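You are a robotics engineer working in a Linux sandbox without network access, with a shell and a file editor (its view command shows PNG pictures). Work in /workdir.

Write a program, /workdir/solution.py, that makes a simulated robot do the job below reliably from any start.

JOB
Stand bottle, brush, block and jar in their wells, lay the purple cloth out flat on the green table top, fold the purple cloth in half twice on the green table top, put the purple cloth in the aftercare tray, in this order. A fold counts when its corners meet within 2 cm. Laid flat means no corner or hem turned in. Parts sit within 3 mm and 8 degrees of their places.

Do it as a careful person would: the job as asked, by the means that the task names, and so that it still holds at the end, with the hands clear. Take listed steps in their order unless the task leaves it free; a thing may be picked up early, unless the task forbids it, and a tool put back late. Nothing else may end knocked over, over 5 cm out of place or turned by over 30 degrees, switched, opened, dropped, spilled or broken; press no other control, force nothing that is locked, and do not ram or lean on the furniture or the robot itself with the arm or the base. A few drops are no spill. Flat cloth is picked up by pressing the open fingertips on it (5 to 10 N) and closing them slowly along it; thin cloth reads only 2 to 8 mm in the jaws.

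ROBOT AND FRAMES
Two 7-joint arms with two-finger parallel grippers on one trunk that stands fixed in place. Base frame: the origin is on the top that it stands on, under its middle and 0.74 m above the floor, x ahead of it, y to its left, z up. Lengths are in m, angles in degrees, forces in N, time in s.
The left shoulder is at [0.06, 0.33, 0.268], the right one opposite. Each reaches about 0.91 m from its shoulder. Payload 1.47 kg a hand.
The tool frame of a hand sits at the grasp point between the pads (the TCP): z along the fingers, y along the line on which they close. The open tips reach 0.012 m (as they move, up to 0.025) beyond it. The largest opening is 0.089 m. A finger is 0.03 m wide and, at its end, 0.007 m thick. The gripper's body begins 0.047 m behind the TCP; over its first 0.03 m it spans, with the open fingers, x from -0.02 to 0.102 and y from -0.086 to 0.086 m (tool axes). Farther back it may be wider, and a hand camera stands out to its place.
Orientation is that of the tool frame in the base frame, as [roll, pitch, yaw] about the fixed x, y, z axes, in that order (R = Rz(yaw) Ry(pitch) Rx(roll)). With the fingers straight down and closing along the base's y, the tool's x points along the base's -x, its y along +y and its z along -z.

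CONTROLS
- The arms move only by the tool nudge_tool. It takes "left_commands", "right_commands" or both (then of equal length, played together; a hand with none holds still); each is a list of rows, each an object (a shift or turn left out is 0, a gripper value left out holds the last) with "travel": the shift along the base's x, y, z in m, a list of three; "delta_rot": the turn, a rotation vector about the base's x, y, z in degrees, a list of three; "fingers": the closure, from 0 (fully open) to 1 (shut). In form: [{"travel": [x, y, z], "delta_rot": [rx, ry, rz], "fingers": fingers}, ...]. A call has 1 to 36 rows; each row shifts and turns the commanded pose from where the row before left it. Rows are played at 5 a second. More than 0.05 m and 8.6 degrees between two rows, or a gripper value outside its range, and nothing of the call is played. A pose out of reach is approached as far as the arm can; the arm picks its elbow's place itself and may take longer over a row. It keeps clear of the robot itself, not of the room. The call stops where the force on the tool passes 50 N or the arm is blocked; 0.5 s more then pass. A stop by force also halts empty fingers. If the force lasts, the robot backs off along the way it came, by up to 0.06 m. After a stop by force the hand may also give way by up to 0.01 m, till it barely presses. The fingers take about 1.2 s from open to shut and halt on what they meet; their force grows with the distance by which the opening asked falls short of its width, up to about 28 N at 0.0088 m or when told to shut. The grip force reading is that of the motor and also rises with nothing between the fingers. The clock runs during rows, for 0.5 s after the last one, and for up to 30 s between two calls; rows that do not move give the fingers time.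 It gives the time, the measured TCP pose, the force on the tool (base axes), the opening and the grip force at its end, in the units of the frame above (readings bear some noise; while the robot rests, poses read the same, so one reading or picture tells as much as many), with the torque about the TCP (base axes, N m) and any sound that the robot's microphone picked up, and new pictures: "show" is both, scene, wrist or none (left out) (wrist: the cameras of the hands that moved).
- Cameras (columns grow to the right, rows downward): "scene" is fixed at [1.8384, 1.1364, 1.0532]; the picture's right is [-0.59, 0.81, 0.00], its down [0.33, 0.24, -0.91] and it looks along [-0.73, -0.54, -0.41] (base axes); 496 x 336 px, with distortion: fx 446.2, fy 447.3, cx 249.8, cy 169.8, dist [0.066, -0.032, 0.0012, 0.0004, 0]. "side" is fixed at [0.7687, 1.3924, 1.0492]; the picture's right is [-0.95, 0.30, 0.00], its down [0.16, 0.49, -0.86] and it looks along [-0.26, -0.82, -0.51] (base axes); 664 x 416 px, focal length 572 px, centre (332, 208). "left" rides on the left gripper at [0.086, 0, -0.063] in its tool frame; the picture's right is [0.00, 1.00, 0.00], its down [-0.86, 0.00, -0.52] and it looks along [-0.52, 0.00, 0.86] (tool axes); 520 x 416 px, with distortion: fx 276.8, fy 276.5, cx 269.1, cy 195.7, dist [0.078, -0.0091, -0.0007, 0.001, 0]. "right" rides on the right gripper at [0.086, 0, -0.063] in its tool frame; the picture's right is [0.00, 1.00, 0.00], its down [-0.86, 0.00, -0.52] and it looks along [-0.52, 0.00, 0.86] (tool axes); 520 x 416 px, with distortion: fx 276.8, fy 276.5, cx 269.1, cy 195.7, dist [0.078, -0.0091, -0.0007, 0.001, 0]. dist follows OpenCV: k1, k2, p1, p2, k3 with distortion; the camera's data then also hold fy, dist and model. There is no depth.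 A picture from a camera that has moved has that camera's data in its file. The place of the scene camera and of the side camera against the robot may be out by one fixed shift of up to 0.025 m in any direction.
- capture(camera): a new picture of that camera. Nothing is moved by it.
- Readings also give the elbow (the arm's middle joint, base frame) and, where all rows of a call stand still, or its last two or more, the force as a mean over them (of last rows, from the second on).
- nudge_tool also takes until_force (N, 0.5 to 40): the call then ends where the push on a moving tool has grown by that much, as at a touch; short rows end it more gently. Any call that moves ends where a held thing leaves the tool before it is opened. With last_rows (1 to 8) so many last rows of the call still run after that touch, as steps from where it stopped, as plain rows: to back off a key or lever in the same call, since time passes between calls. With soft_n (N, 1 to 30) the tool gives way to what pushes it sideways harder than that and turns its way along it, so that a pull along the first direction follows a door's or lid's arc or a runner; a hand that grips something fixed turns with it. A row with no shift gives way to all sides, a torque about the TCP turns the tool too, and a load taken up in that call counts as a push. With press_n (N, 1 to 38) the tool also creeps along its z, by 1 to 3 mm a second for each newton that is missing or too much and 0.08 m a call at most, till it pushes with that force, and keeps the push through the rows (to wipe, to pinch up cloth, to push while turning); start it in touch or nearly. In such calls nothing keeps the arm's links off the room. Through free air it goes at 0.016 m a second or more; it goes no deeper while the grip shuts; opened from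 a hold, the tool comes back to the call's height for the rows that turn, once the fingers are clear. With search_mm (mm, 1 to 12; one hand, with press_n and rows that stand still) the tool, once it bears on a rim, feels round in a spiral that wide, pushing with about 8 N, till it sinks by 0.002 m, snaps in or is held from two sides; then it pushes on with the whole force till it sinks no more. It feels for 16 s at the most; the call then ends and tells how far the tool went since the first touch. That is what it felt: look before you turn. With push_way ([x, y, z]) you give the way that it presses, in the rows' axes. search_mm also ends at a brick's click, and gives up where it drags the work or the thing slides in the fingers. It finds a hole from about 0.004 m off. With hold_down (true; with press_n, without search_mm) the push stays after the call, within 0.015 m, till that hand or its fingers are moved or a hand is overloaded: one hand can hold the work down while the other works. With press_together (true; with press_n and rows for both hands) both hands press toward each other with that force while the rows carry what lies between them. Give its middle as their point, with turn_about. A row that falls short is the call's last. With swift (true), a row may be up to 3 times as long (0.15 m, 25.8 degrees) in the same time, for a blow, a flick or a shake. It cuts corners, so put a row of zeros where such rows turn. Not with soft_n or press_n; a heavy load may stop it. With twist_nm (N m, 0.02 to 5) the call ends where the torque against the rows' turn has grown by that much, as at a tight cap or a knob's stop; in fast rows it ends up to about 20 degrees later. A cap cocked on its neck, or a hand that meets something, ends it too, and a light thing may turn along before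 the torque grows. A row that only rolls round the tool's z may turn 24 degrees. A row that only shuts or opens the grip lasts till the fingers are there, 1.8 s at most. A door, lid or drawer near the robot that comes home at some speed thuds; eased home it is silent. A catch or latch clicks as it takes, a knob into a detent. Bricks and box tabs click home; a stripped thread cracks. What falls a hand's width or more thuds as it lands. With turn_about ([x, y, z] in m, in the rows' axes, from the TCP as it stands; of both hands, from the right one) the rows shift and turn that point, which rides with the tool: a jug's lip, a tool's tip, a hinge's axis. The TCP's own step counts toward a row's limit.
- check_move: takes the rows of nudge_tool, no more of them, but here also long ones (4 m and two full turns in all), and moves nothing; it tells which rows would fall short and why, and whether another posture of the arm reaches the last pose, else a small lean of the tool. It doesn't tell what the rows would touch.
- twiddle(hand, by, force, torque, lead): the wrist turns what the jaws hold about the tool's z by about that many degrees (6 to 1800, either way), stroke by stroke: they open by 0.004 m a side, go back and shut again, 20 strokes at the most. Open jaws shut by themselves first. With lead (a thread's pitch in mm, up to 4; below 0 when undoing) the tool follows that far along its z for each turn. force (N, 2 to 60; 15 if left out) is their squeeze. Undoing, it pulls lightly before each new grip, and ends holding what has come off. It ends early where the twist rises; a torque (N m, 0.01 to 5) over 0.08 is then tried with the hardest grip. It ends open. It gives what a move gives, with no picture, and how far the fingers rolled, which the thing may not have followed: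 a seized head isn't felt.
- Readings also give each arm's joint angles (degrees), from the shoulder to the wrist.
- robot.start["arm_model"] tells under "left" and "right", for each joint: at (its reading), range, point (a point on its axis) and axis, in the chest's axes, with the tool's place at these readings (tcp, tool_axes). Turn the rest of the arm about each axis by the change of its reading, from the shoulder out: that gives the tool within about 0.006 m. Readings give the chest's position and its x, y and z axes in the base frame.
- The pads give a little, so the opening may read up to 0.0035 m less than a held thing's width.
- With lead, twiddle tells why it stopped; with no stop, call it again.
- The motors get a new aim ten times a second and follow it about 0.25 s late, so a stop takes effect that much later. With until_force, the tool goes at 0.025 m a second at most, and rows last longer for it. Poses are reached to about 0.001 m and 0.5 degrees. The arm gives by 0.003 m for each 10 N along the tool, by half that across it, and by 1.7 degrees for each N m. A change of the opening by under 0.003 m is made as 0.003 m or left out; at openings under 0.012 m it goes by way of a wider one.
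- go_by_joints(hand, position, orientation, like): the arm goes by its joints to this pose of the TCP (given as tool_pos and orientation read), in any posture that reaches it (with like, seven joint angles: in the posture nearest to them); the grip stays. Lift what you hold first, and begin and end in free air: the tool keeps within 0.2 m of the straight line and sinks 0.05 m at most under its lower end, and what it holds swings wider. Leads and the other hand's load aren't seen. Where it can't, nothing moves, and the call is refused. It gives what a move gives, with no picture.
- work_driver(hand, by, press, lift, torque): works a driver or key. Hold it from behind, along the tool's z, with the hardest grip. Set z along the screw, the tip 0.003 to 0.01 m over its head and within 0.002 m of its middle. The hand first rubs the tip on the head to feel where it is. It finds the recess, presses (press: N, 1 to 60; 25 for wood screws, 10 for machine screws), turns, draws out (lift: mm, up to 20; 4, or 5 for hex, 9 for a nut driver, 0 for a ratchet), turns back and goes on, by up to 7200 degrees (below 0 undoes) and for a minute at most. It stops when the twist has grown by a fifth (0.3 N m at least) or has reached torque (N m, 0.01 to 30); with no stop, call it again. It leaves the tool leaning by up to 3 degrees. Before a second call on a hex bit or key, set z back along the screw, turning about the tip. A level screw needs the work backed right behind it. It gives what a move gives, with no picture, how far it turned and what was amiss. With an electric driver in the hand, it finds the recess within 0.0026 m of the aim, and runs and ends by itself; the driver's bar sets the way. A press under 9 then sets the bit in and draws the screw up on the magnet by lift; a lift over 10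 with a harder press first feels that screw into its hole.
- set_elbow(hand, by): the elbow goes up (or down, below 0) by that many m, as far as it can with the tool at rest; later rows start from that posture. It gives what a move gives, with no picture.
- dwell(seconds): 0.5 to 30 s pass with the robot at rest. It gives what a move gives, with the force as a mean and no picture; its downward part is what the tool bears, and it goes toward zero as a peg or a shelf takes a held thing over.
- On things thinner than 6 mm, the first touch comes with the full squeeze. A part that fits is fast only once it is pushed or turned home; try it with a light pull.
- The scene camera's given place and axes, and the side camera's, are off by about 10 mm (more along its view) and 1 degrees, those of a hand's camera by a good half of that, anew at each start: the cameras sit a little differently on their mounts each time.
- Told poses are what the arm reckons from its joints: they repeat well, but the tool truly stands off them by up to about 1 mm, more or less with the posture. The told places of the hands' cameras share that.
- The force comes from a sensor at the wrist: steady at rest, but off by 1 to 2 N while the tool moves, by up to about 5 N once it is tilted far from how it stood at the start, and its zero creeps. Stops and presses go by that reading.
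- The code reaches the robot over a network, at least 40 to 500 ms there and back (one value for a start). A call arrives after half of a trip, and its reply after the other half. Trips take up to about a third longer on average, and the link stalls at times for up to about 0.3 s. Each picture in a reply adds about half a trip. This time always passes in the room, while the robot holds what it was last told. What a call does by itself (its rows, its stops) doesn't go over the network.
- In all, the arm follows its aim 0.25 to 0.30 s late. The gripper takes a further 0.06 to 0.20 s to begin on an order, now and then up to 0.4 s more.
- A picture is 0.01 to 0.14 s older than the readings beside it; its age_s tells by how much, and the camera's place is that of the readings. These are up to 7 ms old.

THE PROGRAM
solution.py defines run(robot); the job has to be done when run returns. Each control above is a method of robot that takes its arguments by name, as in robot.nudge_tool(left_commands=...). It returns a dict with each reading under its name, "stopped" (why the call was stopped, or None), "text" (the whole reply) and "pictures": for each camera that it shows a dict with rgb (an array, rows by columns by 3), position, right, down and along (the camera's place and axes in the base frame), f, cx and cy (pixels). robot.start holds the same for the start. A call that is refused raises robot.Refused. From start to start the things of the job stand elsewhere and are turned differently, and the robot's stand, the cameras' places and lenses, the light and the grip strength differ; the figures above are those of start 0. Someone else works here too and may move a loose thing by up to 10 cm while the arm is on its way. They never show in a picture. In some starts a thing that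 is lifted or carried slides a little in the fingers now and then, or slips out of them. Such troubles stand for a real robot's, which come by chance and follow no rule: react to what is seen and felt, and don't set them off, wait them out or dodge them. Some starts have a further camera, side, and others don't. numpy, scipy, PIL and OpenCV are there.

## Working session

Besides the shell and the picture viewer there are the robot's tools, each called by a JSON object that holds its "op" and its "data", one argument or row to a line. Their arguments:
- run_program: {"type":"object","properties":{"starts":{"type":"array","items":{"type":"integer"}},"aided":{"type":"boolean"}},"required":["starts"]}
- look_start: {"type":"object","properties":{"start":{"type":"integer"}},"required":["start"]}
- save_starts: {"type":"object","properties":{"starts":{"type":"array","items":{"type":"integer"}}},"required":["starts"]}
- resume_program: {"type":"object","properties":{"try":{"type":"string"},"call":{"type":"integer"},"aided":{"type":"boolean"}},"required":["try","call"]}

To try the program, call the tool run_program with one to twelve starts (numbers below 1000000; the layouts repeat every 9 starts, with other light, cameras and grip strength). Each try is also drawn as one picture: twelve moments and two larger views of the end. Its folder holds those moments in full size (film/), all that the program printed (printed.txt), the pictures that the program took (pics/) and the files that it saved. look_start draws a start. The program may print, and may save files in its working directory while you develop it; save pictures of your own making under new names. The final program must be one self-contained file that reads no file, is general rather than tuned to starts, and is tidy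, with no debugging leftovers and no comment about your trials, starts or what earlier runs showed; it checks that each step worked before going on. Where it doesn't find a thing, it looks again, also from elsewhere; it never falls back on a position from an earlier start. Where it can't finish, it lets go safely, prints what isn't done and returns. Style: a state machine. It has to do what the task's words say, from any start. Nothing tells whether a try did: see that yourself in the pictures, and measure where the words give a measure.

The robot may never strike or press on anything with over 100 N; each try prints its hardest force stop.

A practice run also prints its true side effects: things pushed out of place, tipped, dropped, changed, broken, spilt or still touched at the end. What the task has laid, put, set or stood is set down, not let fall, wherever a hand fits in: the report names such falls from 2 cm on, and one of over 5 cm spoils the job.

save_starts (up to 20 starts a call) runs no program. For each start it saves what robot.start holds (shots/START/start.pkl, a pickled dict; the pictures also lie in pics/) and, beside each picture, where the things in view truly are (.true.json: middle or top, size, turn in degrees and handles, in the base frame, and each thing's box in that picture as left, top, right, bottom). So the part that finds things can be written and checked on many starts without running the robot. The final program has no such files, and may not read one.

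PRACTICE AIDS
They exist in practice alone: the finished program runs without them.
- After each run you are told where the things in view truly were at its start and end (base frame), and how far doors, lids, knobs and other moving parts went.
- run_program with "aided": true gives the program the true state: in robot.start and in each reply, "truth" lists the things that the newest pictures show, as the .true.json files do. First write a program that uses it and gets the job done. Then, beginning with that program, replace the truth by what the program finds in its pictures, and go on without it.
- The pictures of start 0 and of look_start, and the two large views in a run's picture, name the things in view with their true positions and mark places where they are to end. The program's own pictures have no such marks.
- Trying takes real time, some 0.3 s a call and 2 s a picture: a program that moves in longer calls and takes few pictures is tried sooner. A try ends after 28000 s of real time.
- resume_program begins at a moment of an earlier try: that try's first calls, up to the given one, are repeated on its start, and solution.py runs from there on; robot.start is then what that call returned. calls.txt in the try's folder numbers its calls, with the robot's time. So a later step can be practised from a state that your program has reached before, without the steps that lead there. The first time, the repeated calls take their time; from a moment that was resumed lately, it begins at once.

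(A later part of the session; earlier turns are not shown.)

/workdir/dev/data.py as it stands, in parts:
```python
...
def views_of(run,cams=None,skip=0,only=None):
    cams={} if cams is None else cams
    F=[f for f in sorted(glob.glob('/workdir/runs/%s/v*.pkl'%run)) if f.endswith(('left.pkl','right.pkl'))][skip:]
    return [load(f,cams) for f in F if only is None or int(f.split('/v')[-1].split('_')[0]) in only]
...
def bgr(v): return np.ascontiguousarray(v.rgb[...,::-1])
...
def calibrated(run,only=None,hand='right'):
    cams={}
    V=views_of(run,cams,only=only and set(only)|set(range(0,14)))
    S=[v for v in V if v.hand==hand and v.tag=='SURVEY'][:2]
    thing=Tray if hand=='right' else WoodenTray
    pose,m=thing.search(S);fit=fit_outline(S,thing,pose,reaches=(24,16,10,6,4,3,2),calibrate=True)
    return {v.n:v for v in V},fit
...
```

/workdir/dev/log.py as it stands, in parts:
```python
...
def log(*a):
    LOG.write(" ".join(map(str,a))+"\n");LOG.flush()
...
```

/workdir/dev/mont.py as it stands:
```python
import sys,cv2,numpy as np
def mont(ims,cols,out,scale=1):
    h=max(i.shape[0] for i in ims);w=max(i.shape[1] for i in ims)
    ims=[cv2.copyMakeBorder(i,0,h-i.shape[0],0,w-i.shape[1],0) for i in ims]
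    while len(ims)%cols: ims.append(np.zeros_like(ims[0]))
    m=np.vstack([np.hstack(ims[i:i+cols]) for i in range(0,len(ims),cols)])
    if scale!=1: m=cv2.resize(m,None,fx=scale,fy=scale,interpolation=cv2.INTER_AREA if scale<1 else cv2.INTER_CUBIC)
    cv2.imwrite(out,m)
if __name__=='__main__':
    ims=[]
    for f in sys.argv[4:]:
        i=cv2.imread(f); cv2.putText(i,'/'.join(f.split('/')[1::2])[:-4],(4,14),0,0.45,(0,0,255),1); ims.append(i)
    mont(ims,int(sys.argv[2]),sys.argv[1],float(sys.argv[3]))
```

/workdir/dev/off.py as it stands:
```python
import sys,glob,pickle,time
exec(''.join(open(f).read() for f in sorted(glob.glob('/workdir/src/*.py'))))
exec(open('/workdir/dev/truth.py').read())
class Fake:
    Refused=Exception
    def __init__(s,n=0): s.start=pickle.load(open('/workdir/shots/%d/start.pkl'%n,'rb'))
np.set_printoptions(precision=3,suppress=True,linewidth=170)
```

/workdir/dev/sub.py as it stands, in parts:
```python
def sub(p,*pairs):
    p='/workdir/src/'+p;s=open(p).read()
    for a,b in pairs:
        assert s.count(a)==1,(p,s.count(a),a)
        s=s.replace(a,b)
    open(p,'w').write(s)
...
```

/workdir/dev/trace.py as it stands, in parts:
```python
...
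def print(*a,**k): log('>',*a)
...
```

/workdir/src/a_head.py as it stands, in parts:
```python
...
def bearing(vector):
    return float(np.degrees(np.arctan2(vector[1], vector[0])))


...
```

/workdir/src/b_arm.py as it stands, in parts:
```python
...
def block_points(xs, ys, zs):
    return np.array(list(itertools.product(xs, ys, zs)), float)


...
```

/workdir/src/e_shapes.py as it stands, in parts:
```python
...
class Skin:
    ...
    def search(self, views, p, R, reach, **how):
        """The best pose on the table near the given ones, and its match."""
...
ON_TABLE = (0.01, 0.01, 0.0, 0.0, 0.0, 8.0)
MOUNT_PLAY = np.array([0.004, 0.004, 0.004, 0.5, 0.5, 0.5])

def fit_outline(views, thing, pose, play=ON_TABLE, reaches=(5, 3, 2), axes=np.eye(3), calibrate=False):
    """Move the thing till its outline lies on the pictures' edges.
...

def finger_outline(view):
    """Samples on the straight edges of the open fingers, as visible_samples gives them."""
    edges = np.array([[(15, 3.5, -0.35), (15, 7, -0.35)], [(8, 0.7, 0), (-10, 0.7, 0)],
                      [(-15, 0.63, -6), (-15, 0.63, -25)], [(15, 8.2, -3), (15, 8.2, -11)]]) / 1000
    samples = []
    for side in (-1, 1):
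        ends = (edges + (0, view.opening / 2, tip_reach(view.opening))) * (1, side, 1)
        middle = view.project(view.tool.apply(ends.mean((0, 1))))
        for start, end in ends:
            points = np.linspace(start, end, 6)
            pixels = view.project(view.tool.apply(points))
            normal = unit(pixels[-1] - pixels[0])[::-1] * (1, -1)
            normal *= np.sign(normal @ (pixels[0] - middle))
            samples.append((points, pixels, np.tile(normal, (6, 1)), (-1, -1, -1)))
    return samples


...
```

View /workdir/tmp/m.png

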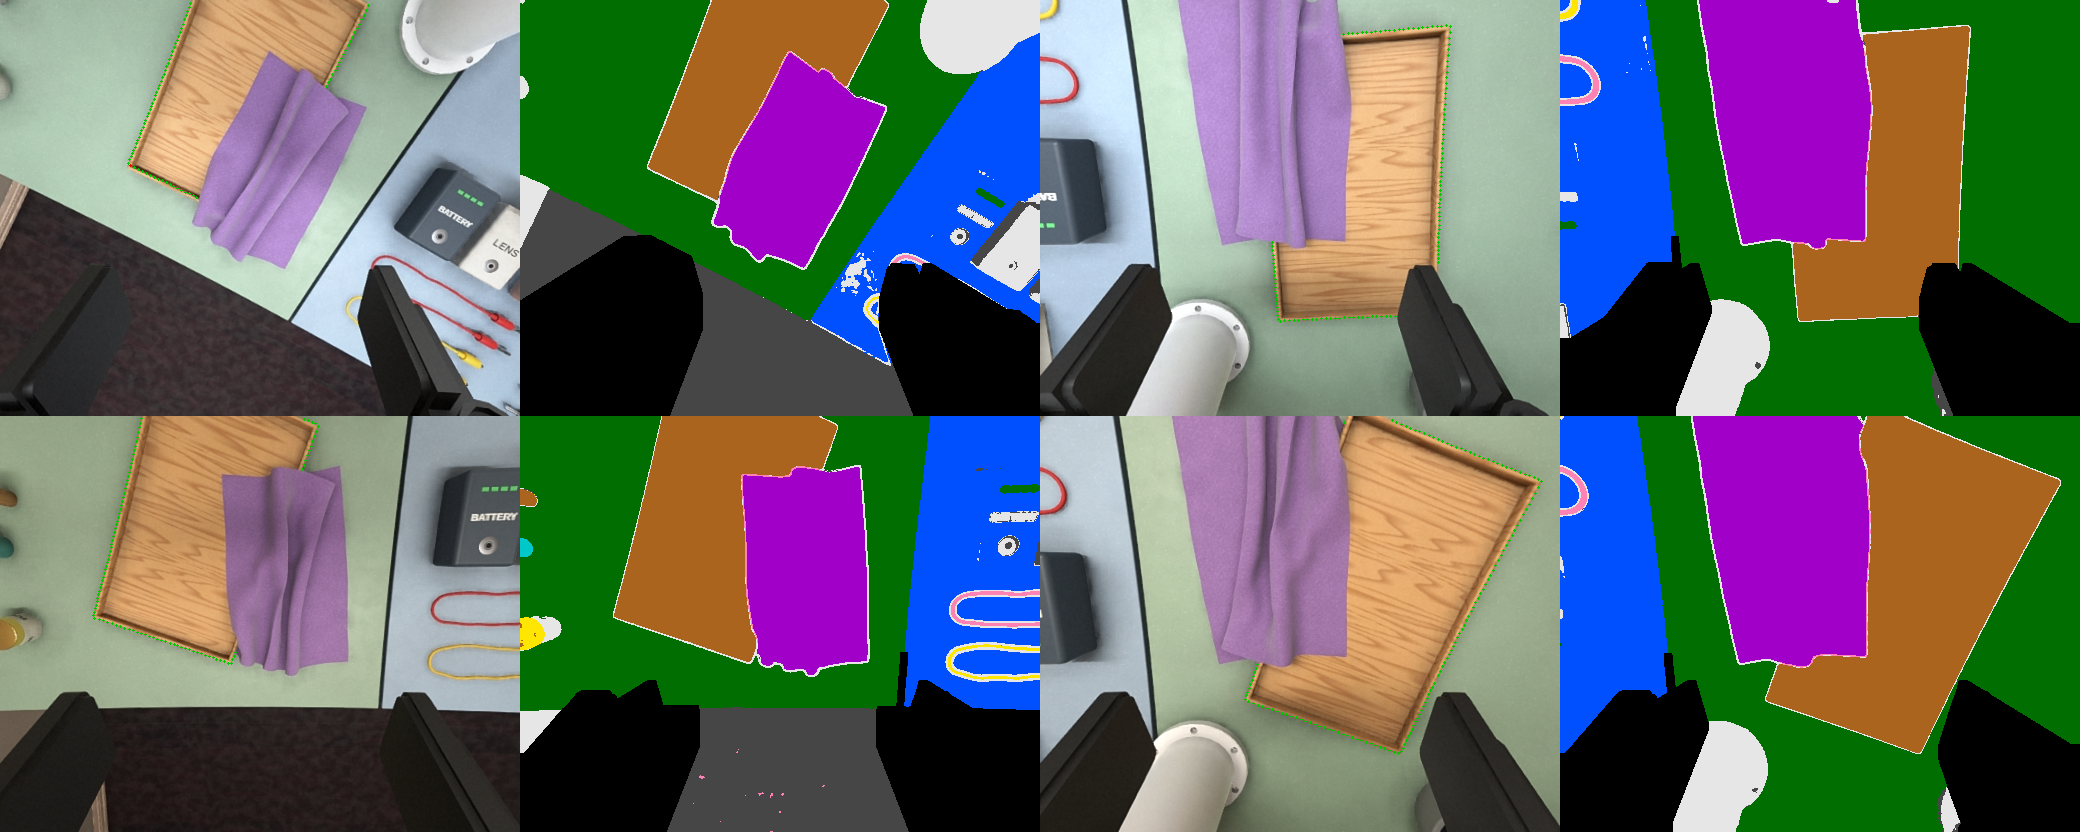

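```bash
cd /workdir && head -40 runs/062_start33/log.txt | cut -c1-170; grep -c . runs/062_start33/log.txt; grep '^>' runs/062_start33/log.txt | uniq -c | head
```

```text
STATE SURVEY 0.0 n 0
  #1 3s nudge  l p[0.3684, 0.2002, 0.3307] F[-0.9, 0.3, 0.5] w0.0889 q[16, -12, 2, 111, 7, 100, -162]  
  #2 capture left SURVEY
  #3 7s go_by  l p[0.4766, -0.0165, 0.4768] F[-0.1, -0.8, 1.3] w0.0889 q[47, -22, -8, 126, 77, 19, -132]  
  #4 9s go_by  l p[0.2695, 0.2006, 0.2508] F[1.1, -0.1, -0.8] w0.0889 q[79, -31, -18, 142, 149, -62, -104]  
  #5 10s nudge  l p[0.2697, 0.1991, 0.2507] F[0.9, 0.1, -0.7] w0.0889 q[79, -31, -18, 142, 149, -62, -104]  
  #6 capture left SURVEY
> SURVEY: the left camera's pictures of the tray do not agree
STATE SURVEY 10.5 n 6
  #7 15s go_by  l p[0.4728, -0.0253, 0.4691] F[-0.2, -1.0, 1.3] w0.0889 q[64, -22, -23, 126, 76, 19, -130]  
  #8 18s go_by  l p[0.3685, 0.2009, 0.3306] F[-1.1, 1.2, 0.4] w0.0889 q[50, -14, -28, 111, 2, 99, -156]  
  #9 19s nudge  l p[0.3685, 0.1992, 0.3306] F[-1.1, 1.0, 0.3] w0.0889 q[50, -14, -28, 111, 1, 99, -156]  
  #10 capture left SURVEY
  #11 24s nudge  l p[0.3369, 0.1891, 0.2691] F[0.1, 0.4, -0.6] w0.0889 q[17, -38, 8, 144, 6, 68, -9]  
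  #12 capture left SURVEY
> SURVEY: the left camera's pictures of the tray do not agree
STATE SURVEY 24.5 n 12
  #13 31s nudge  l p[0.3685, 0.1995, 0.3304] F[-1.0, 1.2, 0.3] w0.0889 q[48, -13, -26, 111, 2, 100, -157]  
  #14 capture left SURVEY
  #15 37s nudge  l p[0.3367, 0.1897, 0.269] F[0.0, -0.2, -0.2] w0.0889 q[18, -38, 7, 144, 5, 69, -8]  
  #16 capture left SURVEY
> SURVEY: the left camera's pictures of the tray do not agree
STATE SURVEY 36.8 n 16
  #17 43s nudge  l p[0.3685, 0.1988, 0.3304] F[-1.2, 0.8, 0.3] w0.0889 q[49, -13, -27, 111, 2, 100, -156]  
  #18 capture left SURVEY
  #19 49s nudge  l p[0.3364, 0.189, 0.2691] F[0.1, 0.3, -0.5] w0.0889 q[18, -38, 7, 144, 5, 68, -8]  
  #20 capture left SURVEY
> SURVEY: the left camera's pictures of the tray do not agree
STATE SURVEY 49.0 n 20
  #21 55s nudge  l p[0.3684, 0.1988, 0.3306] F[-1.1, 0.4, 0.2] w0.0889 q[52, -14, -29, 111, 1, 100, -156]  
  #22 capture left SURVEY
  #23 61s nudge  l p[0.3368, 0.1892, 0.2687] F[-0.1, -0.1, -0.6] w0.0889 q[19, -38, 6, 144, 5, 68, -8]  
  #24 capture left SURVEY
> SURVEY: the left camera's pictures of the tray do not agree
STATE SURVEY 61.0 n 24
  #25 67s nudge  l p[0.3684, 0.1994, 0.33] F[-1.7, 0.9, 0.3] w0.0889 q[51, -14, -28, 111, 1, 100, -156]  
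  #26 capture left SURVEY
  #27 73s nudge  l p[0.3376, 0.1896, 0.2691] F[0.1, 0.2, -0.9] w0.0889 q[19, -38, 6, 144, 5, 68, -8]  
  #28 capture left SURVEY
> SURVEY: the left camera's pictures of the tray do not agree
90
     14 > SURVEY: the left camera's pictures of the tray do not agree
```

```bash
cd /workdir && cat > tmp/s2.py <<'E'
exec(open('/workdir/dev/data.py').read())
import re
seen=set()
for run in sorted(glob.glob('runs/0[5-9]*_start*'))[::-1]:
    run=run[5:];st=run.split('start')[1]
    if st in seen: continue
    L=open('runs/%s/log.txt'%run).read() if glob.glob('runs/%s/log.txt'%run) else ''
    if not L.startswith('STATE SURVEY 0.0'): continue
    seen.add(st)
    V=views_of(run,only=set(range(20)))
    for hand,thing in (('left',WoodenTray),('right',Tray)):
        S=[v for v in V if v.hand==hand and v.tag=='SURVEY'][:2]
        if len(S)<2: continue
        pose,m=thing.search(S);out=[]
        t=time.time()
        for z in (0,0.012,-0.012):
            S[0].camera.mount=np.array([0,0,z,0,0,0.])
            p,_=thing.search(S)
            fit=fit_outline(S,thing,p,reaches=(24,16,10,6,4,3,2),calibrate=True)
            out.append((round(fit.support,2),S[0].camera.mount*(1000,1000,1000,1,1,1)))
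        print(st,hand,round(m,2),[o[0] for o in out],max(out,key=lambda o:o[0])[1].round(1),round(time.time()-t,1))
E
python3 tmp/s2.py
```

```text
34 left 0.98 [0.99, 0.99, 0.99] [-0.6 -2.3 -8.5 -0.3  0.2 -0.1] 1.6
34 right 0.85 [0.93, 0.88, 0.93] [ 4.1 -0.7 -5.6  0.3  0.4 -0.5] 3.1
33 left 0.86 [0.96, 0.96, 0.34] [ 5.5 -1.4 18.9 -0.4  0.5 -0.3] 1.9
32 left 0.99 [0.97, 0.97, 0.97] [ -2.   -4.4 -10.7  -0.3   0.4   0.1] 1.4
32 right 0.99 [0.95, 0.95, 0.95] [-3.1 -2.4  1.  -0.1  0.3 -0. ] 2.5
31 left 0.92 [0.76, 0.84, 0.96] [10.3 -3.8  3.6 -1.1 -0.1 -0.4] 2.6
29 left 0.92 [0.94, 0.95, 0.94] [ 0.8 -7.2  5.6 -0.5  0.9 -0.2] 1.5
29 right 0.97 [0.95, 0.95, 0.95] [-2.  -1.9 -2.6 -0.7 -0.2  0.2] 2.3
28 left 0.99 [0.98, 0.98, 0.98] [-0.7  0.1 -1.2  0.1  0.5 -0.2] 1.2
28 right 0.97 [0.96, 0.96, 0.96] [ 0.9 -3.1 -6.9 -0.4  0.1 -0. ] 2.3
27 left 0.98 [0.94, 0.95, 0.95] [-1.6  0.7  1.3 -0.3 -0.2 -0.9] 1.4
27 right 0.94 [0.95, 0.95, 0.95] [ -0.3  -1.8 -13.5   0.    0.1   0.2] 2.4
26 left 0.97 [0.99, 0.99, 0.99] [ 6.2  0.6  3.4 -0.8  0.1  0.4] 1.5
26 right 0.92 [0.95, 0.96, 0.96] [-4.4 -3.9 -3.4  0.   0.1 -0.6] 2.3
21 left 0.96 [0.98, 0.98, 0.98] [ 0.2 -4.8  1.4  0.1  0.1 -0.1] 1.3
21 right 0.98 [0.96, 0.96, 0.96] [ 5.  -1.7  1.6 -0.4  0.1 -0.3] 2.4
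19 left 0.95 [1.0, 1.0, 1.0] [-3.9 -2.9  2.6  0.2  0.2 -0.2] 1.2
19 right 0.97 [0.98, 0.98, 0.98] [ 1.9  2.6  0.5 -0.3  0.4  0.4] 2.0
24 left 0.98 [0.94, 0.94, 0.94] [ 1.  -0.   6.7 -0.  -0.2  0.3] 1.4
24 right 0.99 [0.94, 0.94, 0.94] [ 6.3  1.7 -0.5 -0.1 -0.4  0.2] 2.3
22 left 0.98 [0.98, 0.98, 0.98] [ 2.7 -0.   6.2 -0.4  0.4  0.2] 1.4
22 right 0.87 [0.94, 0.94, 0.94] [ 4.2  1.2 -5.8 -1.   0.   0.3] 2.3
17 left 0.99 [0.98, 0.97, 0.98] [  2.4   5.1 -11.1  -0.1  -0.3  -0.1] 1.7
17 right 0.97 [0.95, 0.95, 0.95] [ 0.7 -1.5  4.5  0.3  0.2 -0.4] 2.0
16 left 0.98 [0.97, 0.81, 0.97] [ 5.6 -4.8 -1.1 -0.7 -0.3 -0.7] 1.5
16 right 0.85 [0.94, 0.94, 0.94] [ 0.   5.1  8.2 -0.2  0.5 -0.7] 2.3
15 left 0.94 [0.94, 0.94, 0.78] [-3.5 -7.1  9.7  0.   0.   0.7] 1.6
15 right 0.9 [0.95, 0.95, 0.95] [ 2.7 -6.5 -2.5 -0.4 -0.1  0.1] 2.3
14 left 0.92 [0.96, 0.96, 0.96] [ 1.9 -4.  10.9  0.6  0.3 -0. ] 1.4
14 right 0.99 [0.96, 0.96, 0.96] [-1.   1.   6.3 -0.2  0.1  0.3] 2.2
12 left 0.89 [0.97, 0.97, 0.97] [ 3.1 -1.1  6.6 -0.1  0.6  0.1] 1.5
12 right 0.88 [0.96, 0.96, 0.96] [-4.9  2.1 -5.7 -0.7  0.4 -0.6] 2.3
11 left 0.95 [0.92, 0.92, 0.92] [ 2.7 -1.8  1.1 -0.3 -0.4  0.7] 1.6
11 right 0.9 [0.89, 0.89, 0.89] [-4.6  1.9  1.2 -0.2  0.4 -0.4] 2.6
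18 left 0.94 [0.88, 0.88, 0.88] [-3.2 -3.5 -5.6 -0.3 -0.4  0. ] 1.4
18 right 0.89 [0.91, 0.91, 0.91] [ 0.3 -5.2  6.8  0.3  0.3  0.4] 2.9
13 left 0.99 [0.96, 0.96, 0.96] [ 0.2 -1.1 -9.9 -0.1 -0.1  0.7] 1.4
13 right 0.89 [0.95, 0.95, 0.95] [-1.8  4.9  4.4 -0.3 -0.  -0.1] 2.4
10 left 0.96 [0.99, 0.99, 0.99] [-0.3  1.9  4.2 -0.2  0.9  0.7] 1.3
10 right 0.93 [0.98, 0.98, 0.98] [ 3.6 -8.5  3.7 -0.3 -0.1 -0.2] 2.5
```

```bash
cd /workdir && cat > tmp/e.py <<'E'
exec(open('/workdir/dev/sub.py').read())
sub('src/e_shapes.py',
("MOUNT_PLAY = np.array([0.004, 0.004, 0.004, 0.5, 0.5, 0.5])","MOUNT_PLAY = np.array([0.004, 0.004, 0.007, 0.5, 0.5, 0.5])"),
("def finger_outline(view):", '''def calibrate_on(views, thing):
    """Find the thing and the camera's place on its mount together, from several first guesses."""
    camera = views[0].camera
    best = (0.8, None, camera.mount)
    for guess in np.vstack([block_points((0,), (0,), (0, 0.012, -0.012)),
                            block_points((-0.006, 0.006), (-0.006, 0.006), (-0.006, 0.006))]):
        camera.mount = np.r_[guess, 0, 0, 0]
        pose, match = thing.search(views)
        if match > 0.6:
            fit = fit_outline(views, thing, pose, reaches=(24, 16, 10, 6, 4, 3, 2), calibrate=True)
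            best = max(best, (fit.support, fit.pose, camera.mount), key=lambda entry: entry[0])
        if best[0] > 0.92:
            break
    _, pose, camera.mount = best
    return pose


def finger_outline(view):'''))
E
python3 tmp/e.py; cat dev/sub.py; sed 's/ q\[[^]]*\]//g' runs/062_start32/log.txt | sed -n 14,60p | cut -c1-210; ls runs/062_start32 | tr '\n' ' '
```

```text
def sub(p,*pairs):
    p='/workdir/src/'+p;s=open(p).read()
    for a,b in pairs:
        assert s.count(a)==1,(p,s.count(a),a)
        s=s.replace(a,b)
    open(p,'w').write(s)
def between(p,a,b,new):
    p='/workdir/src/'+p;s=open(p).read();i=s.index(a);j=len(s) if b is None else s.index(b,i)
    open(p,'w').write(s[:i]+new+s[j:])
> sits bottle 0.24 0.08 [-0.0008 -0.001   0.0006]
> sits brush 0.29 0.41 [ 0.0002  0.0015 -0.0033]
> sits block 0.05 0.15 [ 0.0018  0.0001 -0.002 ]
> sits jar 0.76 0.2 [ 0.0035  0.0032 -0.0023]
  cpu 5.0
STATE REACH_PART 20.8 n 12
  #13 34s go_by  r p[0.4814, -0.2666, 0.3718] F[1.5, 2.5, -1.2] w0.0888  
  #14 35s go_by  r p[0.5089, -0.2516, 0.3007] F[0.4, 1.7, 0.0] w0.0888  
  #15 37s go_by  r p[0.2604, -0.119, 0.1702] F[-0.4, -0.6, 0.4] w0.0888  
  #16 39s nudge  r p[0.2617, -0.1193, 0.1233] F[0.1, -0.3, 0.1] w0.0799  
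  #17 capture right REACH_PART
  cpu 8.8
STATE GRIP_PART 38.9 n 17
  #18 41s nudge  r p[0.2624, -0.1178, 0.1235] F[-0.2, -0.2, 0.3] w0.0459  
  #19 45s nudge {'until_force': 6} r p[0.2626, -0.1182, 0.0578] F[-0.1, -0.2, 0.4] w0.0459  
  #20 47s nudge  r p[0.2626, -0.1182, 0.0579] F[-0.1, -0.4, 0.7] w0.0300  
  #21 capture right GRIP_PART
> foot 0.88 49 [-0.0008 -0.0001  0.    ]
> in hand [0.81, 0.8]
STATE CARRY_PART 47.4 n 21
  #22 49s nudge  r p[0.2619, -0.119, 0.0983] F[-0.2, -0.4, -0.2] w0.0300  
  #23 52s nudge  r p[0.2799, -0.3222, 0.0982] F[0.0, -0.9, 0.2] w0.0182 STOP stopped in row 9 (right hand): the held thing left the tool 
> CARRY_PART: stopped in row 9 (right hand): the held thing left the tool; the commanded pose is now the measured one
  #24 53s nudge  r p[0.2804, -0.322, 0.0981] F[0.1, -0.5, 0.3] w0.0300  
  #25 56s nudge  r p[0.2794, -0.3217, 0.1978] F[0.0, -0.4, 0.2] w0.0300  
STATE FIND_PARTS 55.5 n 25
  #26 58s nudge  r p[0.3716, -0.383, 0.2368] F[0.1, 0.1, -0.1] w0.0884  
  #27 capture right FIND_PARTS
> sits bottle 0.33 0.11 [ 0.0022  0.0005 -0.0042]
> sits brush 0.39 0.23 [ 0.0016 -0.0005 -0.0034]
> sits block 0.3 0.15 [ 0.0021 -0.0012 -0.0039]
> sits jar 0.5 0.12 [ 0.0005 -0.0004 -0.0028]
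  #28 60s nudge  r p[0.3982, -0.1994, 0.3295] F[0.1, 0.0, 0.1] w0.0884  
  #29 capture right FIND_PARTS
  #30 65s nudge  r p[0.3433, -0.2071, 0.2899] F[0.5, 0.0, 0.0] w0.0884  
  #31 capture right FIND_PARTS
STATE REACH_PART 64.6 n 31
> REACH_PART: no clear way to move the bottle
STATE FIND_PARTS 64.6 n 31
  #32 69s nudge  r p[0.3715, -0.3844, 0.2371] F[0.0, 0.2, 0.1] w0.0884  
  #33 capture right FIND_PARTS
> sits bottle 0.43 0.11 [ 0.0015  0.001  -0.0021]
> sits brush 0.43 0.23 [ 0.0018 -0.0007 -0.0031]
> sits block 0.36 0.15 [ 0.0024 -0.0013 -0.0037]
> sits jar 0.5 0.12 [-0.     -0.0002 -0.0028]
  #34 72s nudge  r p[0.3985, -0.2003, 0.3295] F[-0.3, -0.1, 0.1] w0.0884  
  #35 capture right FIND_PARTS
calls.txt film film.png log.txt pics printed.txt solution.py v002_left.pkl v006_left.pkl v008_right.pkl v012_right.pkl v017_right.pkl v021_right.pkl v027_right.pkl v029_right.pkl v031_right.pkl v033_right.pkl v035_right.pkl v037_right.pkl v039_right.pkl v041_right.pkl v043_right.pkl v045_right.pkl v047_right.pkl v049_right.pkl v051_right.pkl v053_right.pkl v055_right.pkl v057_right.pkl v059_right.pkl v061_right.pkl v063_right.pkl v065_right.pkl v067_right.pkl v069_right.pkl v071_right.pkl v073_right.pkl v075_right.pkl v077_right.pkl v079_right.pkl v081_right.pkl v083_right.pkl v085_right.pkl v087_right.pkl v089_right.pkl v091_right.pkl v093_right.pkl v095_right.pkl v097_right.pkl v099_right.pkl v101_right.pkl v103_right.pkl v105_right.pkl v107_right.pkl v109_right.pkl v111_right.pkl Traceback (most recent call last):
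  File "/workdir/tmp/e.py", line 2, in <module>
    sub('src/e_shapes.py',
    ~~~^^^^^^^^^^^^^^^^^^^
    ("MOUNT_PLAY = np.array([0.004, 0.004, 0.004, 0.5, 0.5, 0.5])","MOUNT_PLAY = np.array([0.004, 0.004, 0.007, 0.5, 0.5, 0.5])"),
    ^^^^^^^^^^^^^^^^^^^^^^^^^^^^^^^^^^^^^^^^^^^^^^^^^^^^^^^^^^^^^^^^^^^^^^^^^^^^^^^^^^^^^^^^^^^^^^^^^^^^^^^^^^^^^^^^^^^^^^^^^^^^^^
    ...<16 lines>...
    
    
    def finger_outline(view):'''))
    ^^^^^^^^^^^^^^^^^^^^^^^^^^^^^^
  File "<string>", line 2, in sub
FileNotFoundError: [Errno 2] No such file or directory: '/workdir/src/src/e_shapes.py'
```

```bash
cd /workdir && sed -i "s#'src/e_shapes.py'#'e_shapes.py'#" tmp/e.py && python3 tmp/e.py; cat > tmp/s3.py <<'E'
exec(open('/workdir/dev/data.py').read())
V,fit=calibrated('062_start32',{27,29,31,21})
print([t for t in V[27].truth if 'bottle' in t['name']], fit.pose.p, bearing(fit.pose.R[:,0]))
mont([bgr(V[n]) for n in (21,27,29,31)],2,'tmp/m.png',1.3)
E
python3 tmp/s3.py; cat runs/062_start32/printed.txt | tail -5 | cut -c1-400
```

```text
[{'name': 'chain wash bottle', 'centre': [0.266, -0.271, 0.034], 'size': [0.03, 0.03, 0.079], 'yaw': 119.0, 'tilt': 54, 'foot_top_z': [-0.004, 0.073]}] [ 0.379 -0.382 -0.   ] -0.07414984609312635
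```

View /workdir/tmp/m.png

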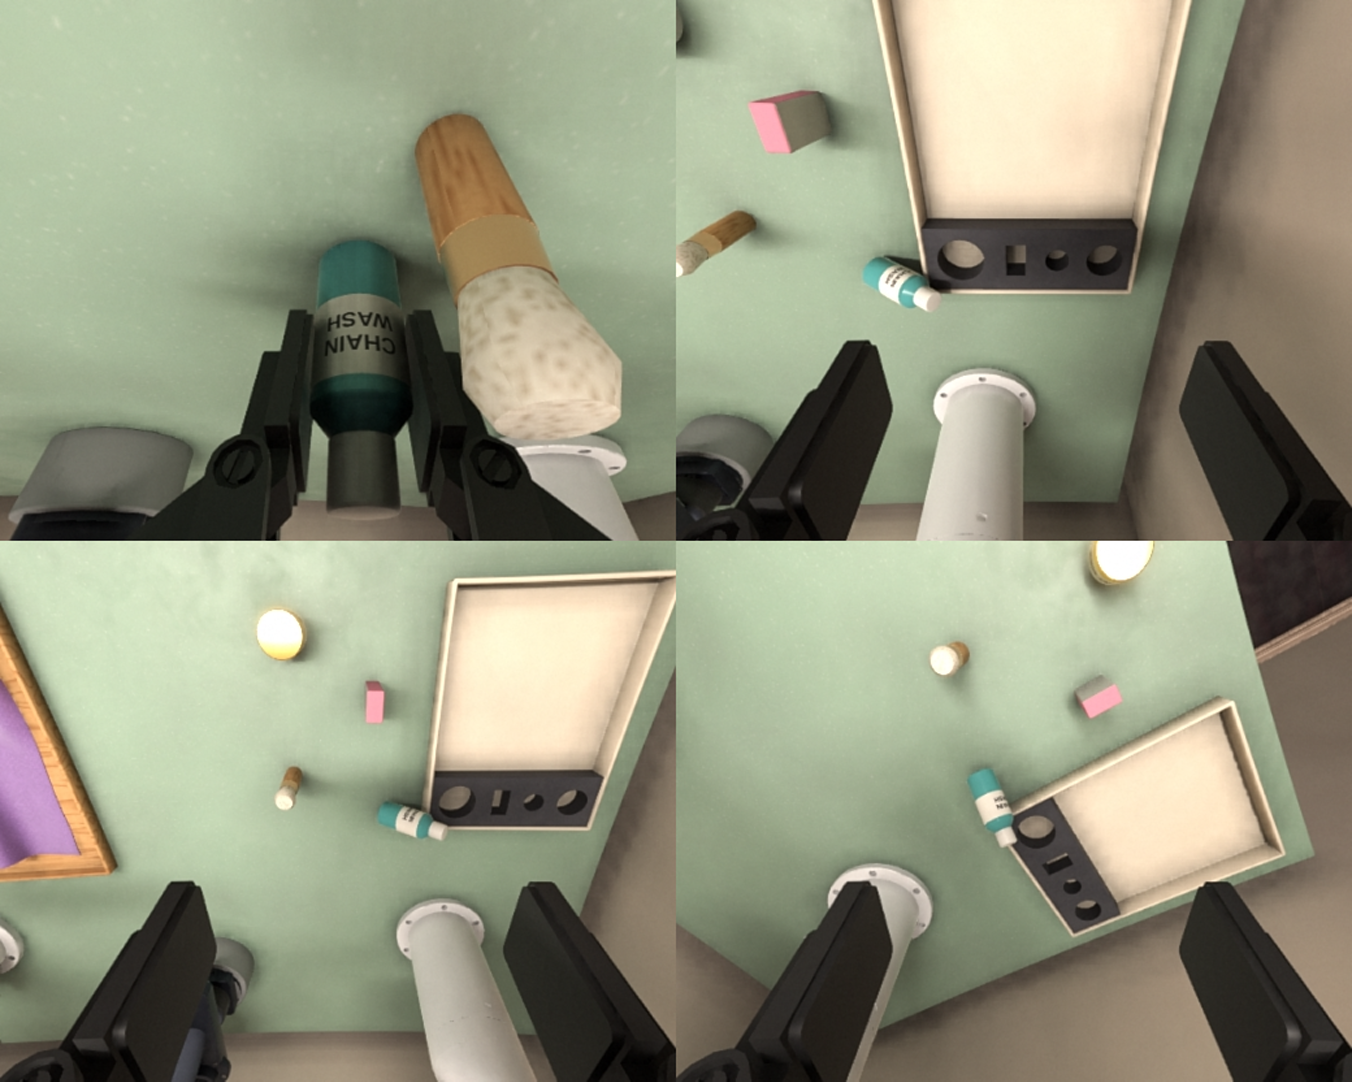

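```bash
cd /workdir && cat dev/t_p1.py dev/fm.py; sed 's/ q\[[^]]*\]//g' runs/062_start34/log.txt | tail -32 | cut -c1-200; grep -n -B8 -A6 'upper arm' runs/062_start28/log.txt | head -50 | cut -c1-260
```

```text
def run(robot):
    robot=Logged(robot);rig=Rig(robot)
    show(robot,rig,'start','right')
    C=cl(robot);w=0.044;X=np.array([1.,0,0]);Y=np.array([0,1.,0]);D=-Y
    tray=tr_pose(robot.truth,'aftercare tray');c=tray.apply((0.032,0,0.004));b=bearing(tray.R[:,0]);D=-tray.R[:,1]
    g=np.array([0.417,-0.222+0.004+w/2,0])
    def T(p,h,yaw): return Pose(at_height(p,h+0.0255),hand_axes(yaw))
    e=c+D*(0.068-0.042)
    way=[T(g,0.02,180),T(g,0.05,180),T(c-D*0.09,0.075,180+b),T(c-D*0.02,0.06,180+b),T(e+0.01*D,0.03,180+b),T(e+0.012*D,0.012,180+b)]
    rig.travel('right',way[0],way[1:],opening=w)
    pinch2(rig,{'right':Y},w,steps=8)
    show(robot,rig,'pinched','right')
    rig.move({'right':way[1:3]},0.08,rest=2)
    show(robot,rig,'up','right')
    rig.move({'right':way[3:]},0.08,rest=2)
    show(robot,rig,'down','right')
    spread(rig,{'right':D},w)
    rig.move({'right':[rig.aim['right'].raised(0.06)]},0.06,rest=2)
    show(robot,rig,'away','right')
    overview(robot,rig,'flat',(0.37,-0.37),0.3)
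# fm.py RUN TAG [crop] : montage of the captures of one state, a row for each hand
import sys,glob,pickle,cv2,numpy as np
run,tag=sys.argv[1:3];lo,hi=(int(x) for x in (sys.argv[3] if len(sys.argv)>3 else '0-999').split('-'))
rows={}
for f in sorted(glob.glob('/workdir/runs/%s/v*.pkl'%run)):
    d=pickle.load(open(f,'rb'))
    if d['tag']==tag and lo<=d['n']<=hi:
        im=np.ascontiguousarray(np.asarray(d['pic']['rgb'])[90:400,60:470,::-1]);im=cv2.resize(im,None,fx=0.8,fy=0.8,interpolation=cv2.INTER_AREA)
        cv2.putText(im,'%s #%d'%(d['cam'],d['n']),(3,14),0,0.5,(0,255,255),1);rows.setdefault(d['cam'],[]).append(im)
ims=[]
for r in rows.values(): ims+=r+[r[0]*0]*(-len(r)%4)
cv2.imwrite('/workdir/tmp/m.png',np.vstack([np.hstack(ims[i:i+4]) for i in range(0,len(ims),4)]))
> scooped [0.0024, 0.0028]
  #175 367s nudge  l p[0.3155, -0.0365, 0.0423] F[0.2, -0.7, -0.6] w0.0024 r p[0.3079, -0.1508, 0.0415] F[0.4, -0.2, 0.3] w0.0028  
  #176 369s nudge  l p[0.2915, -0.0366, 0.0424] F[0.3, -0.6, -0.5] w0.0504 r p[0.2848, -0.1503, 0.0414] F[0.3, -0.4, -0.2] w0.0500  
  #177 371s nudge  l p[0.2913, -0.0271, 0.1121] F[0.2, -0.6, -0.4] w0.0504 r p[0.2851, -0.1602, 0.1114] F[0.0, -0.3, -0.3] w0.0500  
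STATE FIND_CLOTH 370.6 n 177
  #178 374s nudge  l p[0.4004, 0.2599, 0.2212] F[0.0, -0.8, -0.5] w0.0504  
  #179 379s nudge  r p[0.3736, -0.0924, 0.3013] F[0.0, -0.5, -0.2] w0.0888  
  #180 capture right FIND_CLOTH
> edge 1.0 79 0.5450608741998296
> cloth [[0.2736, -0.1618], [0.4071, -0.1741], [0.4191, -0.0357], [0.2865, -0.0196]] [0.1341 0.1389 0.1336 0.1428] 0.254 -0.1255
> TRUE cloth [[271, -164, 2], [270, -155, 5], [281, -156, 9], [272, -155, 1]] dist [10, 15, 9, 12, 4, 12] {'lies_open': 0.27}
STATE STOW_CLOTH 378.7 n 180
  #181 382s go_by  r p[0.3874, -0.1023, 0.1698] F[0.4, -0.4, -0.2] w0.0888  
  #182 384s nudge  r p[0.3874, -0.1021, 0.0501] F[-0.1, -0.2, -0.6] w0.0440  
  #183 386s nudge {'until_force': 4.8999999999999995} r p[0.3875, -0.1014, 0.0276] F[0.5, -0.2, 1.9] w0.0440 STOP stopped in row 8 (right hand): the force on the tool changed by as much as was asked 
  #184 387s nudge {'press_n': 7, 'push_way': [0, 0, -1]} r p[0.3876, -0.1016, 0.0271] F[-0.1, -1.2, 6.8] w0.0444  
  #185 390s nudge {'press_n': 7, 'push_way': [0, 0, -1]} r p[0.3677, -0.0991, 0.0289] F[2.2, -0.5, 6.9] w0.0104  
  #186 390s nudge  r p[0.3646, -0.1002, 0.0312] F[0.3, -0.3, -0.2] w0.0100  
> pinched [0.01]
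  #187 397s nudge  r p[0.3452, -0.4055, 0.1652] F[0.2, -0.2, -0.4] w0.0100  
  #188 400s nudge  r p[0.4312, -0.4026, 0.0393] F[-0.5, 0.1, -0.1] w0.0100  
  #189 402s nudge {'press_n': 3} r p[0.4483, -0.4022, 0.0393] F[0.2, -0.2, 0.0] w0.0436  
  #190 405s nudge  r p[0.4481, -0.4022, 0.1198] F[0.4, -0.4, -0.3] w0.0436  
STATE CHECK_TRAY 404.7 n 190
  #191 406s nudge  r p[0.4475, -0.4023, 0.1703] F[0.2, -0.3, -0.2] w0.0436  
  #192 409s go_by  r p[0.4548, -0.3435, 0.2099] F[0.3, 0.1, -0.5] w0.0436  
  #193 410s go_by  r p[0.4352, -0.4068, 0.2547] F[0.3, -0.3, -0.6] w0.0436  
  #194 412s nudge  r p[0.4355, -0.4067, 0.2548] F[0.4, -0.1, -0.4] w0.0888  
  #195 capture right CHECK_TRAY
> cloth [[0.3482, -0.4598], [0.4373, -0.4711], [0.3951, -0.2191], [0.2711, -0.2949]] [0.0898 0.2555 0.1454 0.182 ] 0.342
> TRUE cloth [[389, -212, 1], [384, -249, 3], [343, -462, 5], [312, -392, 35]] dist [37, 254, 199, 217, 163, 82] {'lies_open': 0.35}
STATE FINISH 411.9 n 195
279-  #171 376s nudge  l p[0.5355, -0.0258, 0.1961] F[-0.5, -0.5, 0.5] w0.0036 q[-118, -44, 127, 74, 51, 93, 101]  
280-  #172 378s nudge  l p[0.5434, -0.0257, 0.055] F[-0.6, -1.0, 0.7] w0.0888 q[-133, -64, 138, 59, 59, 99, 101] r p[0.5426, -0.1418, 0.0545] F[-1.2, -0.5, 1.0] w0.0888 q[45, 55, -48, 81, 50, 96, 81]  
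281-  #173 381s nudge  l p[0.52, -0.0261, 0.0037] F[-1.0, -1.0, 0.8] w0.0888 q[-129, -65, 139, 68, 59, 92, 97] r p[0.5198, -0.1415, 0.0033] F[-1.5, -0.9, 0.8] w0.0888 q[47, 57, -46, 88, 52, 89, 78]  
282-  #174 384s nudge  l p[0.5077, -0.0259, 0.0439] F[-1.0, -0.6, 0.8] w0.0888 q[-125, -59, 136, 73, 58, 94, 97] r p[0.5089, -0.1418, 0.0438] F[-0.9, -0.5, 0.9] w0.0888 q[50, 51, -50, 92, 50, 92, 79]  
283-  #175 386s nudge  l p[0.542, -0.0235, 0.0314] F[-0.8, -0.8, 0.7] w0.0028 q[-132, -66, 138, 60, 59, 97, 100] r p[0.5428, -0.1443, 0.0311] F[-1.5, -0.5, 1.2] w0.0028 q[44, 57, -47, 81, 51, 94, 80]  
284-> scooped [0.0028, 0.0028]
285-  #176 392s nudge  l p[0.3179, -0.0254, 0.0417] F[-0.4, 0.0, 0.7] w0.0024 q[-60, -23, 119, 141, 62, 25, 96] r p[0.3031, -0.1411, 0.0423] F[0.8, 0.5, 0.3] w0.0028 q[153, 27, -106, 164, 75, 32, 69]  
286-  #177 393s nudge  l p[0.2942, -0.0261, 0.042] F[-0.6, 0.1, 0.6] w0.0500 q[-56, -20, 118, 144, 60, 21, 100] r p[0.2791, -0.141, 0.0422] F[0.6, 0.3, 0.0] w0.0500 q[161, 32, -109, 168, 78, 34, 71]  
287:  #178 396s nudge  l p[0.2938, -0.0179, 0.0897] F[-0.4, -0.1, 0.4] w0.0500 q[-27, -15, 86, 148, 43, 25, 113] r p[0.2776, -0.1468, 0.0874] F[0.6, 0.4, 0.1] w0.0500 q[170, 45, -124, 169, 66, 48, 79] STOP stopped in row 6 (right hand): the arm was blocked (up
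288:> FOLD_TWICE: stopped in row 6 (right hand): the arm was blocked (upper arm on something outside); the commanded pose is now the measured one
289-  #179 398s nudge  l p[0.2938, -0.0179, 0.0897] F[-0.4, -0.1, 0.4] w0.0620 q[-27, -15, 86, 148, 43, 25, 113]  
290-  #180 400s nudge  l p[0.2938, -0.0184, 0.1895] F[-0.5, 0.0, 0.3] w0.0620 q[-9, -31, 60, 141, 43, 49, 113]  
291-  #181 401s nudge  r p[0.2775, -0.1469, 0.0873] F[0.8, 0.3, 0.2] w0.0620 q[170, 45, -124, 169, 66, 48, 79]  
292:  #182 403s nudge  r p[0.2767, -0.1475, 0.0946] F[0.5, 0.3, 0.0] w0.0620 q[173, 44, -128, 169, 62, 48, 82] STOP stopped in row 3 (right hand): the arm was blocked (upper arm on something outside) 
293-STATE FIND_CLOTH 403.1 n 182
294-  #183 407s nudge  l p[0.4004, 0.2597, 0.2196] F[-0.4, 0.0, 0.5] w0.0620 q[-7, -24, 16, 141, 8, 63, 5]  
295:  #184 409s nudge  r p[0.2749, -0.1472, 0.103] F[0.7, 0.7, -0.4] w0.0620 q[172, 48, -129, 169, 61, 52, 83] STOP stopped in row 3 (right hand): the arm was blocked (upper arm on something outside) 
296:> FIND_CLOTH: stopped in row 3 (right hand): the arm was blocked (upper arm on something outside); the commanded pose is now the measured one
297-  #185 411s nudge  r p[0.275, -0.1472, 0.103] F[0.6, 0.4, 0.1] w0.0741 q[172, 48, -129, 169, 61, 52, 83]  
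298-  #186 412s nudge  r p[0.285, -0.1465, 0.1038] F[0.6, 0.5, 0.1] w0.0741 q[169, 45, -129, 167, 60, 52, 81] STOP stopped in row 2 (right hand): the arm was blocked 
299-> TRUE cloth [[265, -150, 4], [263, -141, 6], [275, -144, 10], [267, -142, 1]] dist [9, 13, 9, 13, 6, 12] {'lies_open': 0.27}
300-STATE FIND_CLOTH 412.4 n 186
301:  #187 415s nudge  r p[0.2841, -0.145, 0.1239] F[0.5, 0.5, 0.1] w0.0741 q[171, 47, -134, 166, 56, 55, 84] STOP stopped in row 3 (right hand): the arm was blocked (upper arm on something outside) 
302:> FIND_CLOTH: stopped in row 3 (right hand): the arm was blocked (upper arm on something outside); the commanded pose is now the measured one
303-  #188 417s nudge  r p[0.284, -0.145, 0.1238] F[0.5, 0.6, 0.0] w0.0860 q[171, 47, -133, 166, 56, 55, 84]  
304:  #189 419s nudge  r p[0.2938, -0.1444, 0.1315] F[0.7, 0.6, 0.1] w0.0860 q[167, 47, -132, 163, 56, 58, 82] STOP stopped in row 3 (right hand): the arm was blocked (upper arm on something outside) 
305-> TRUE cloth [[265, -150, 4], [263, -141, 6], [275, -144, 10], [267, -142, 1]] dist [9, 13, 9, 13, 6, 12] {'lies_open': 0.27}
306-STATE FIND_CLOTH 419.2 n 189
307-  #190 424s nudge  r p[0.37, -0.0836, 0.3007] F[1.6, 0.1, -0.3] w0.0888 q[159, 50, -130, 135, 32, 64, 13]  
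308-  #191 capture right FIND_CLOTH
309-> edge 0.9615384615384616 78 0.5439803268438963
310-> cloth [[0.2657, -0.148], [0.3994, -0.1704], [0.4203, -0.0318], [0.2889, -0.0069]] [0.1356 0.1402 0.1337 0.143 ] 0.254 -0.1232
```

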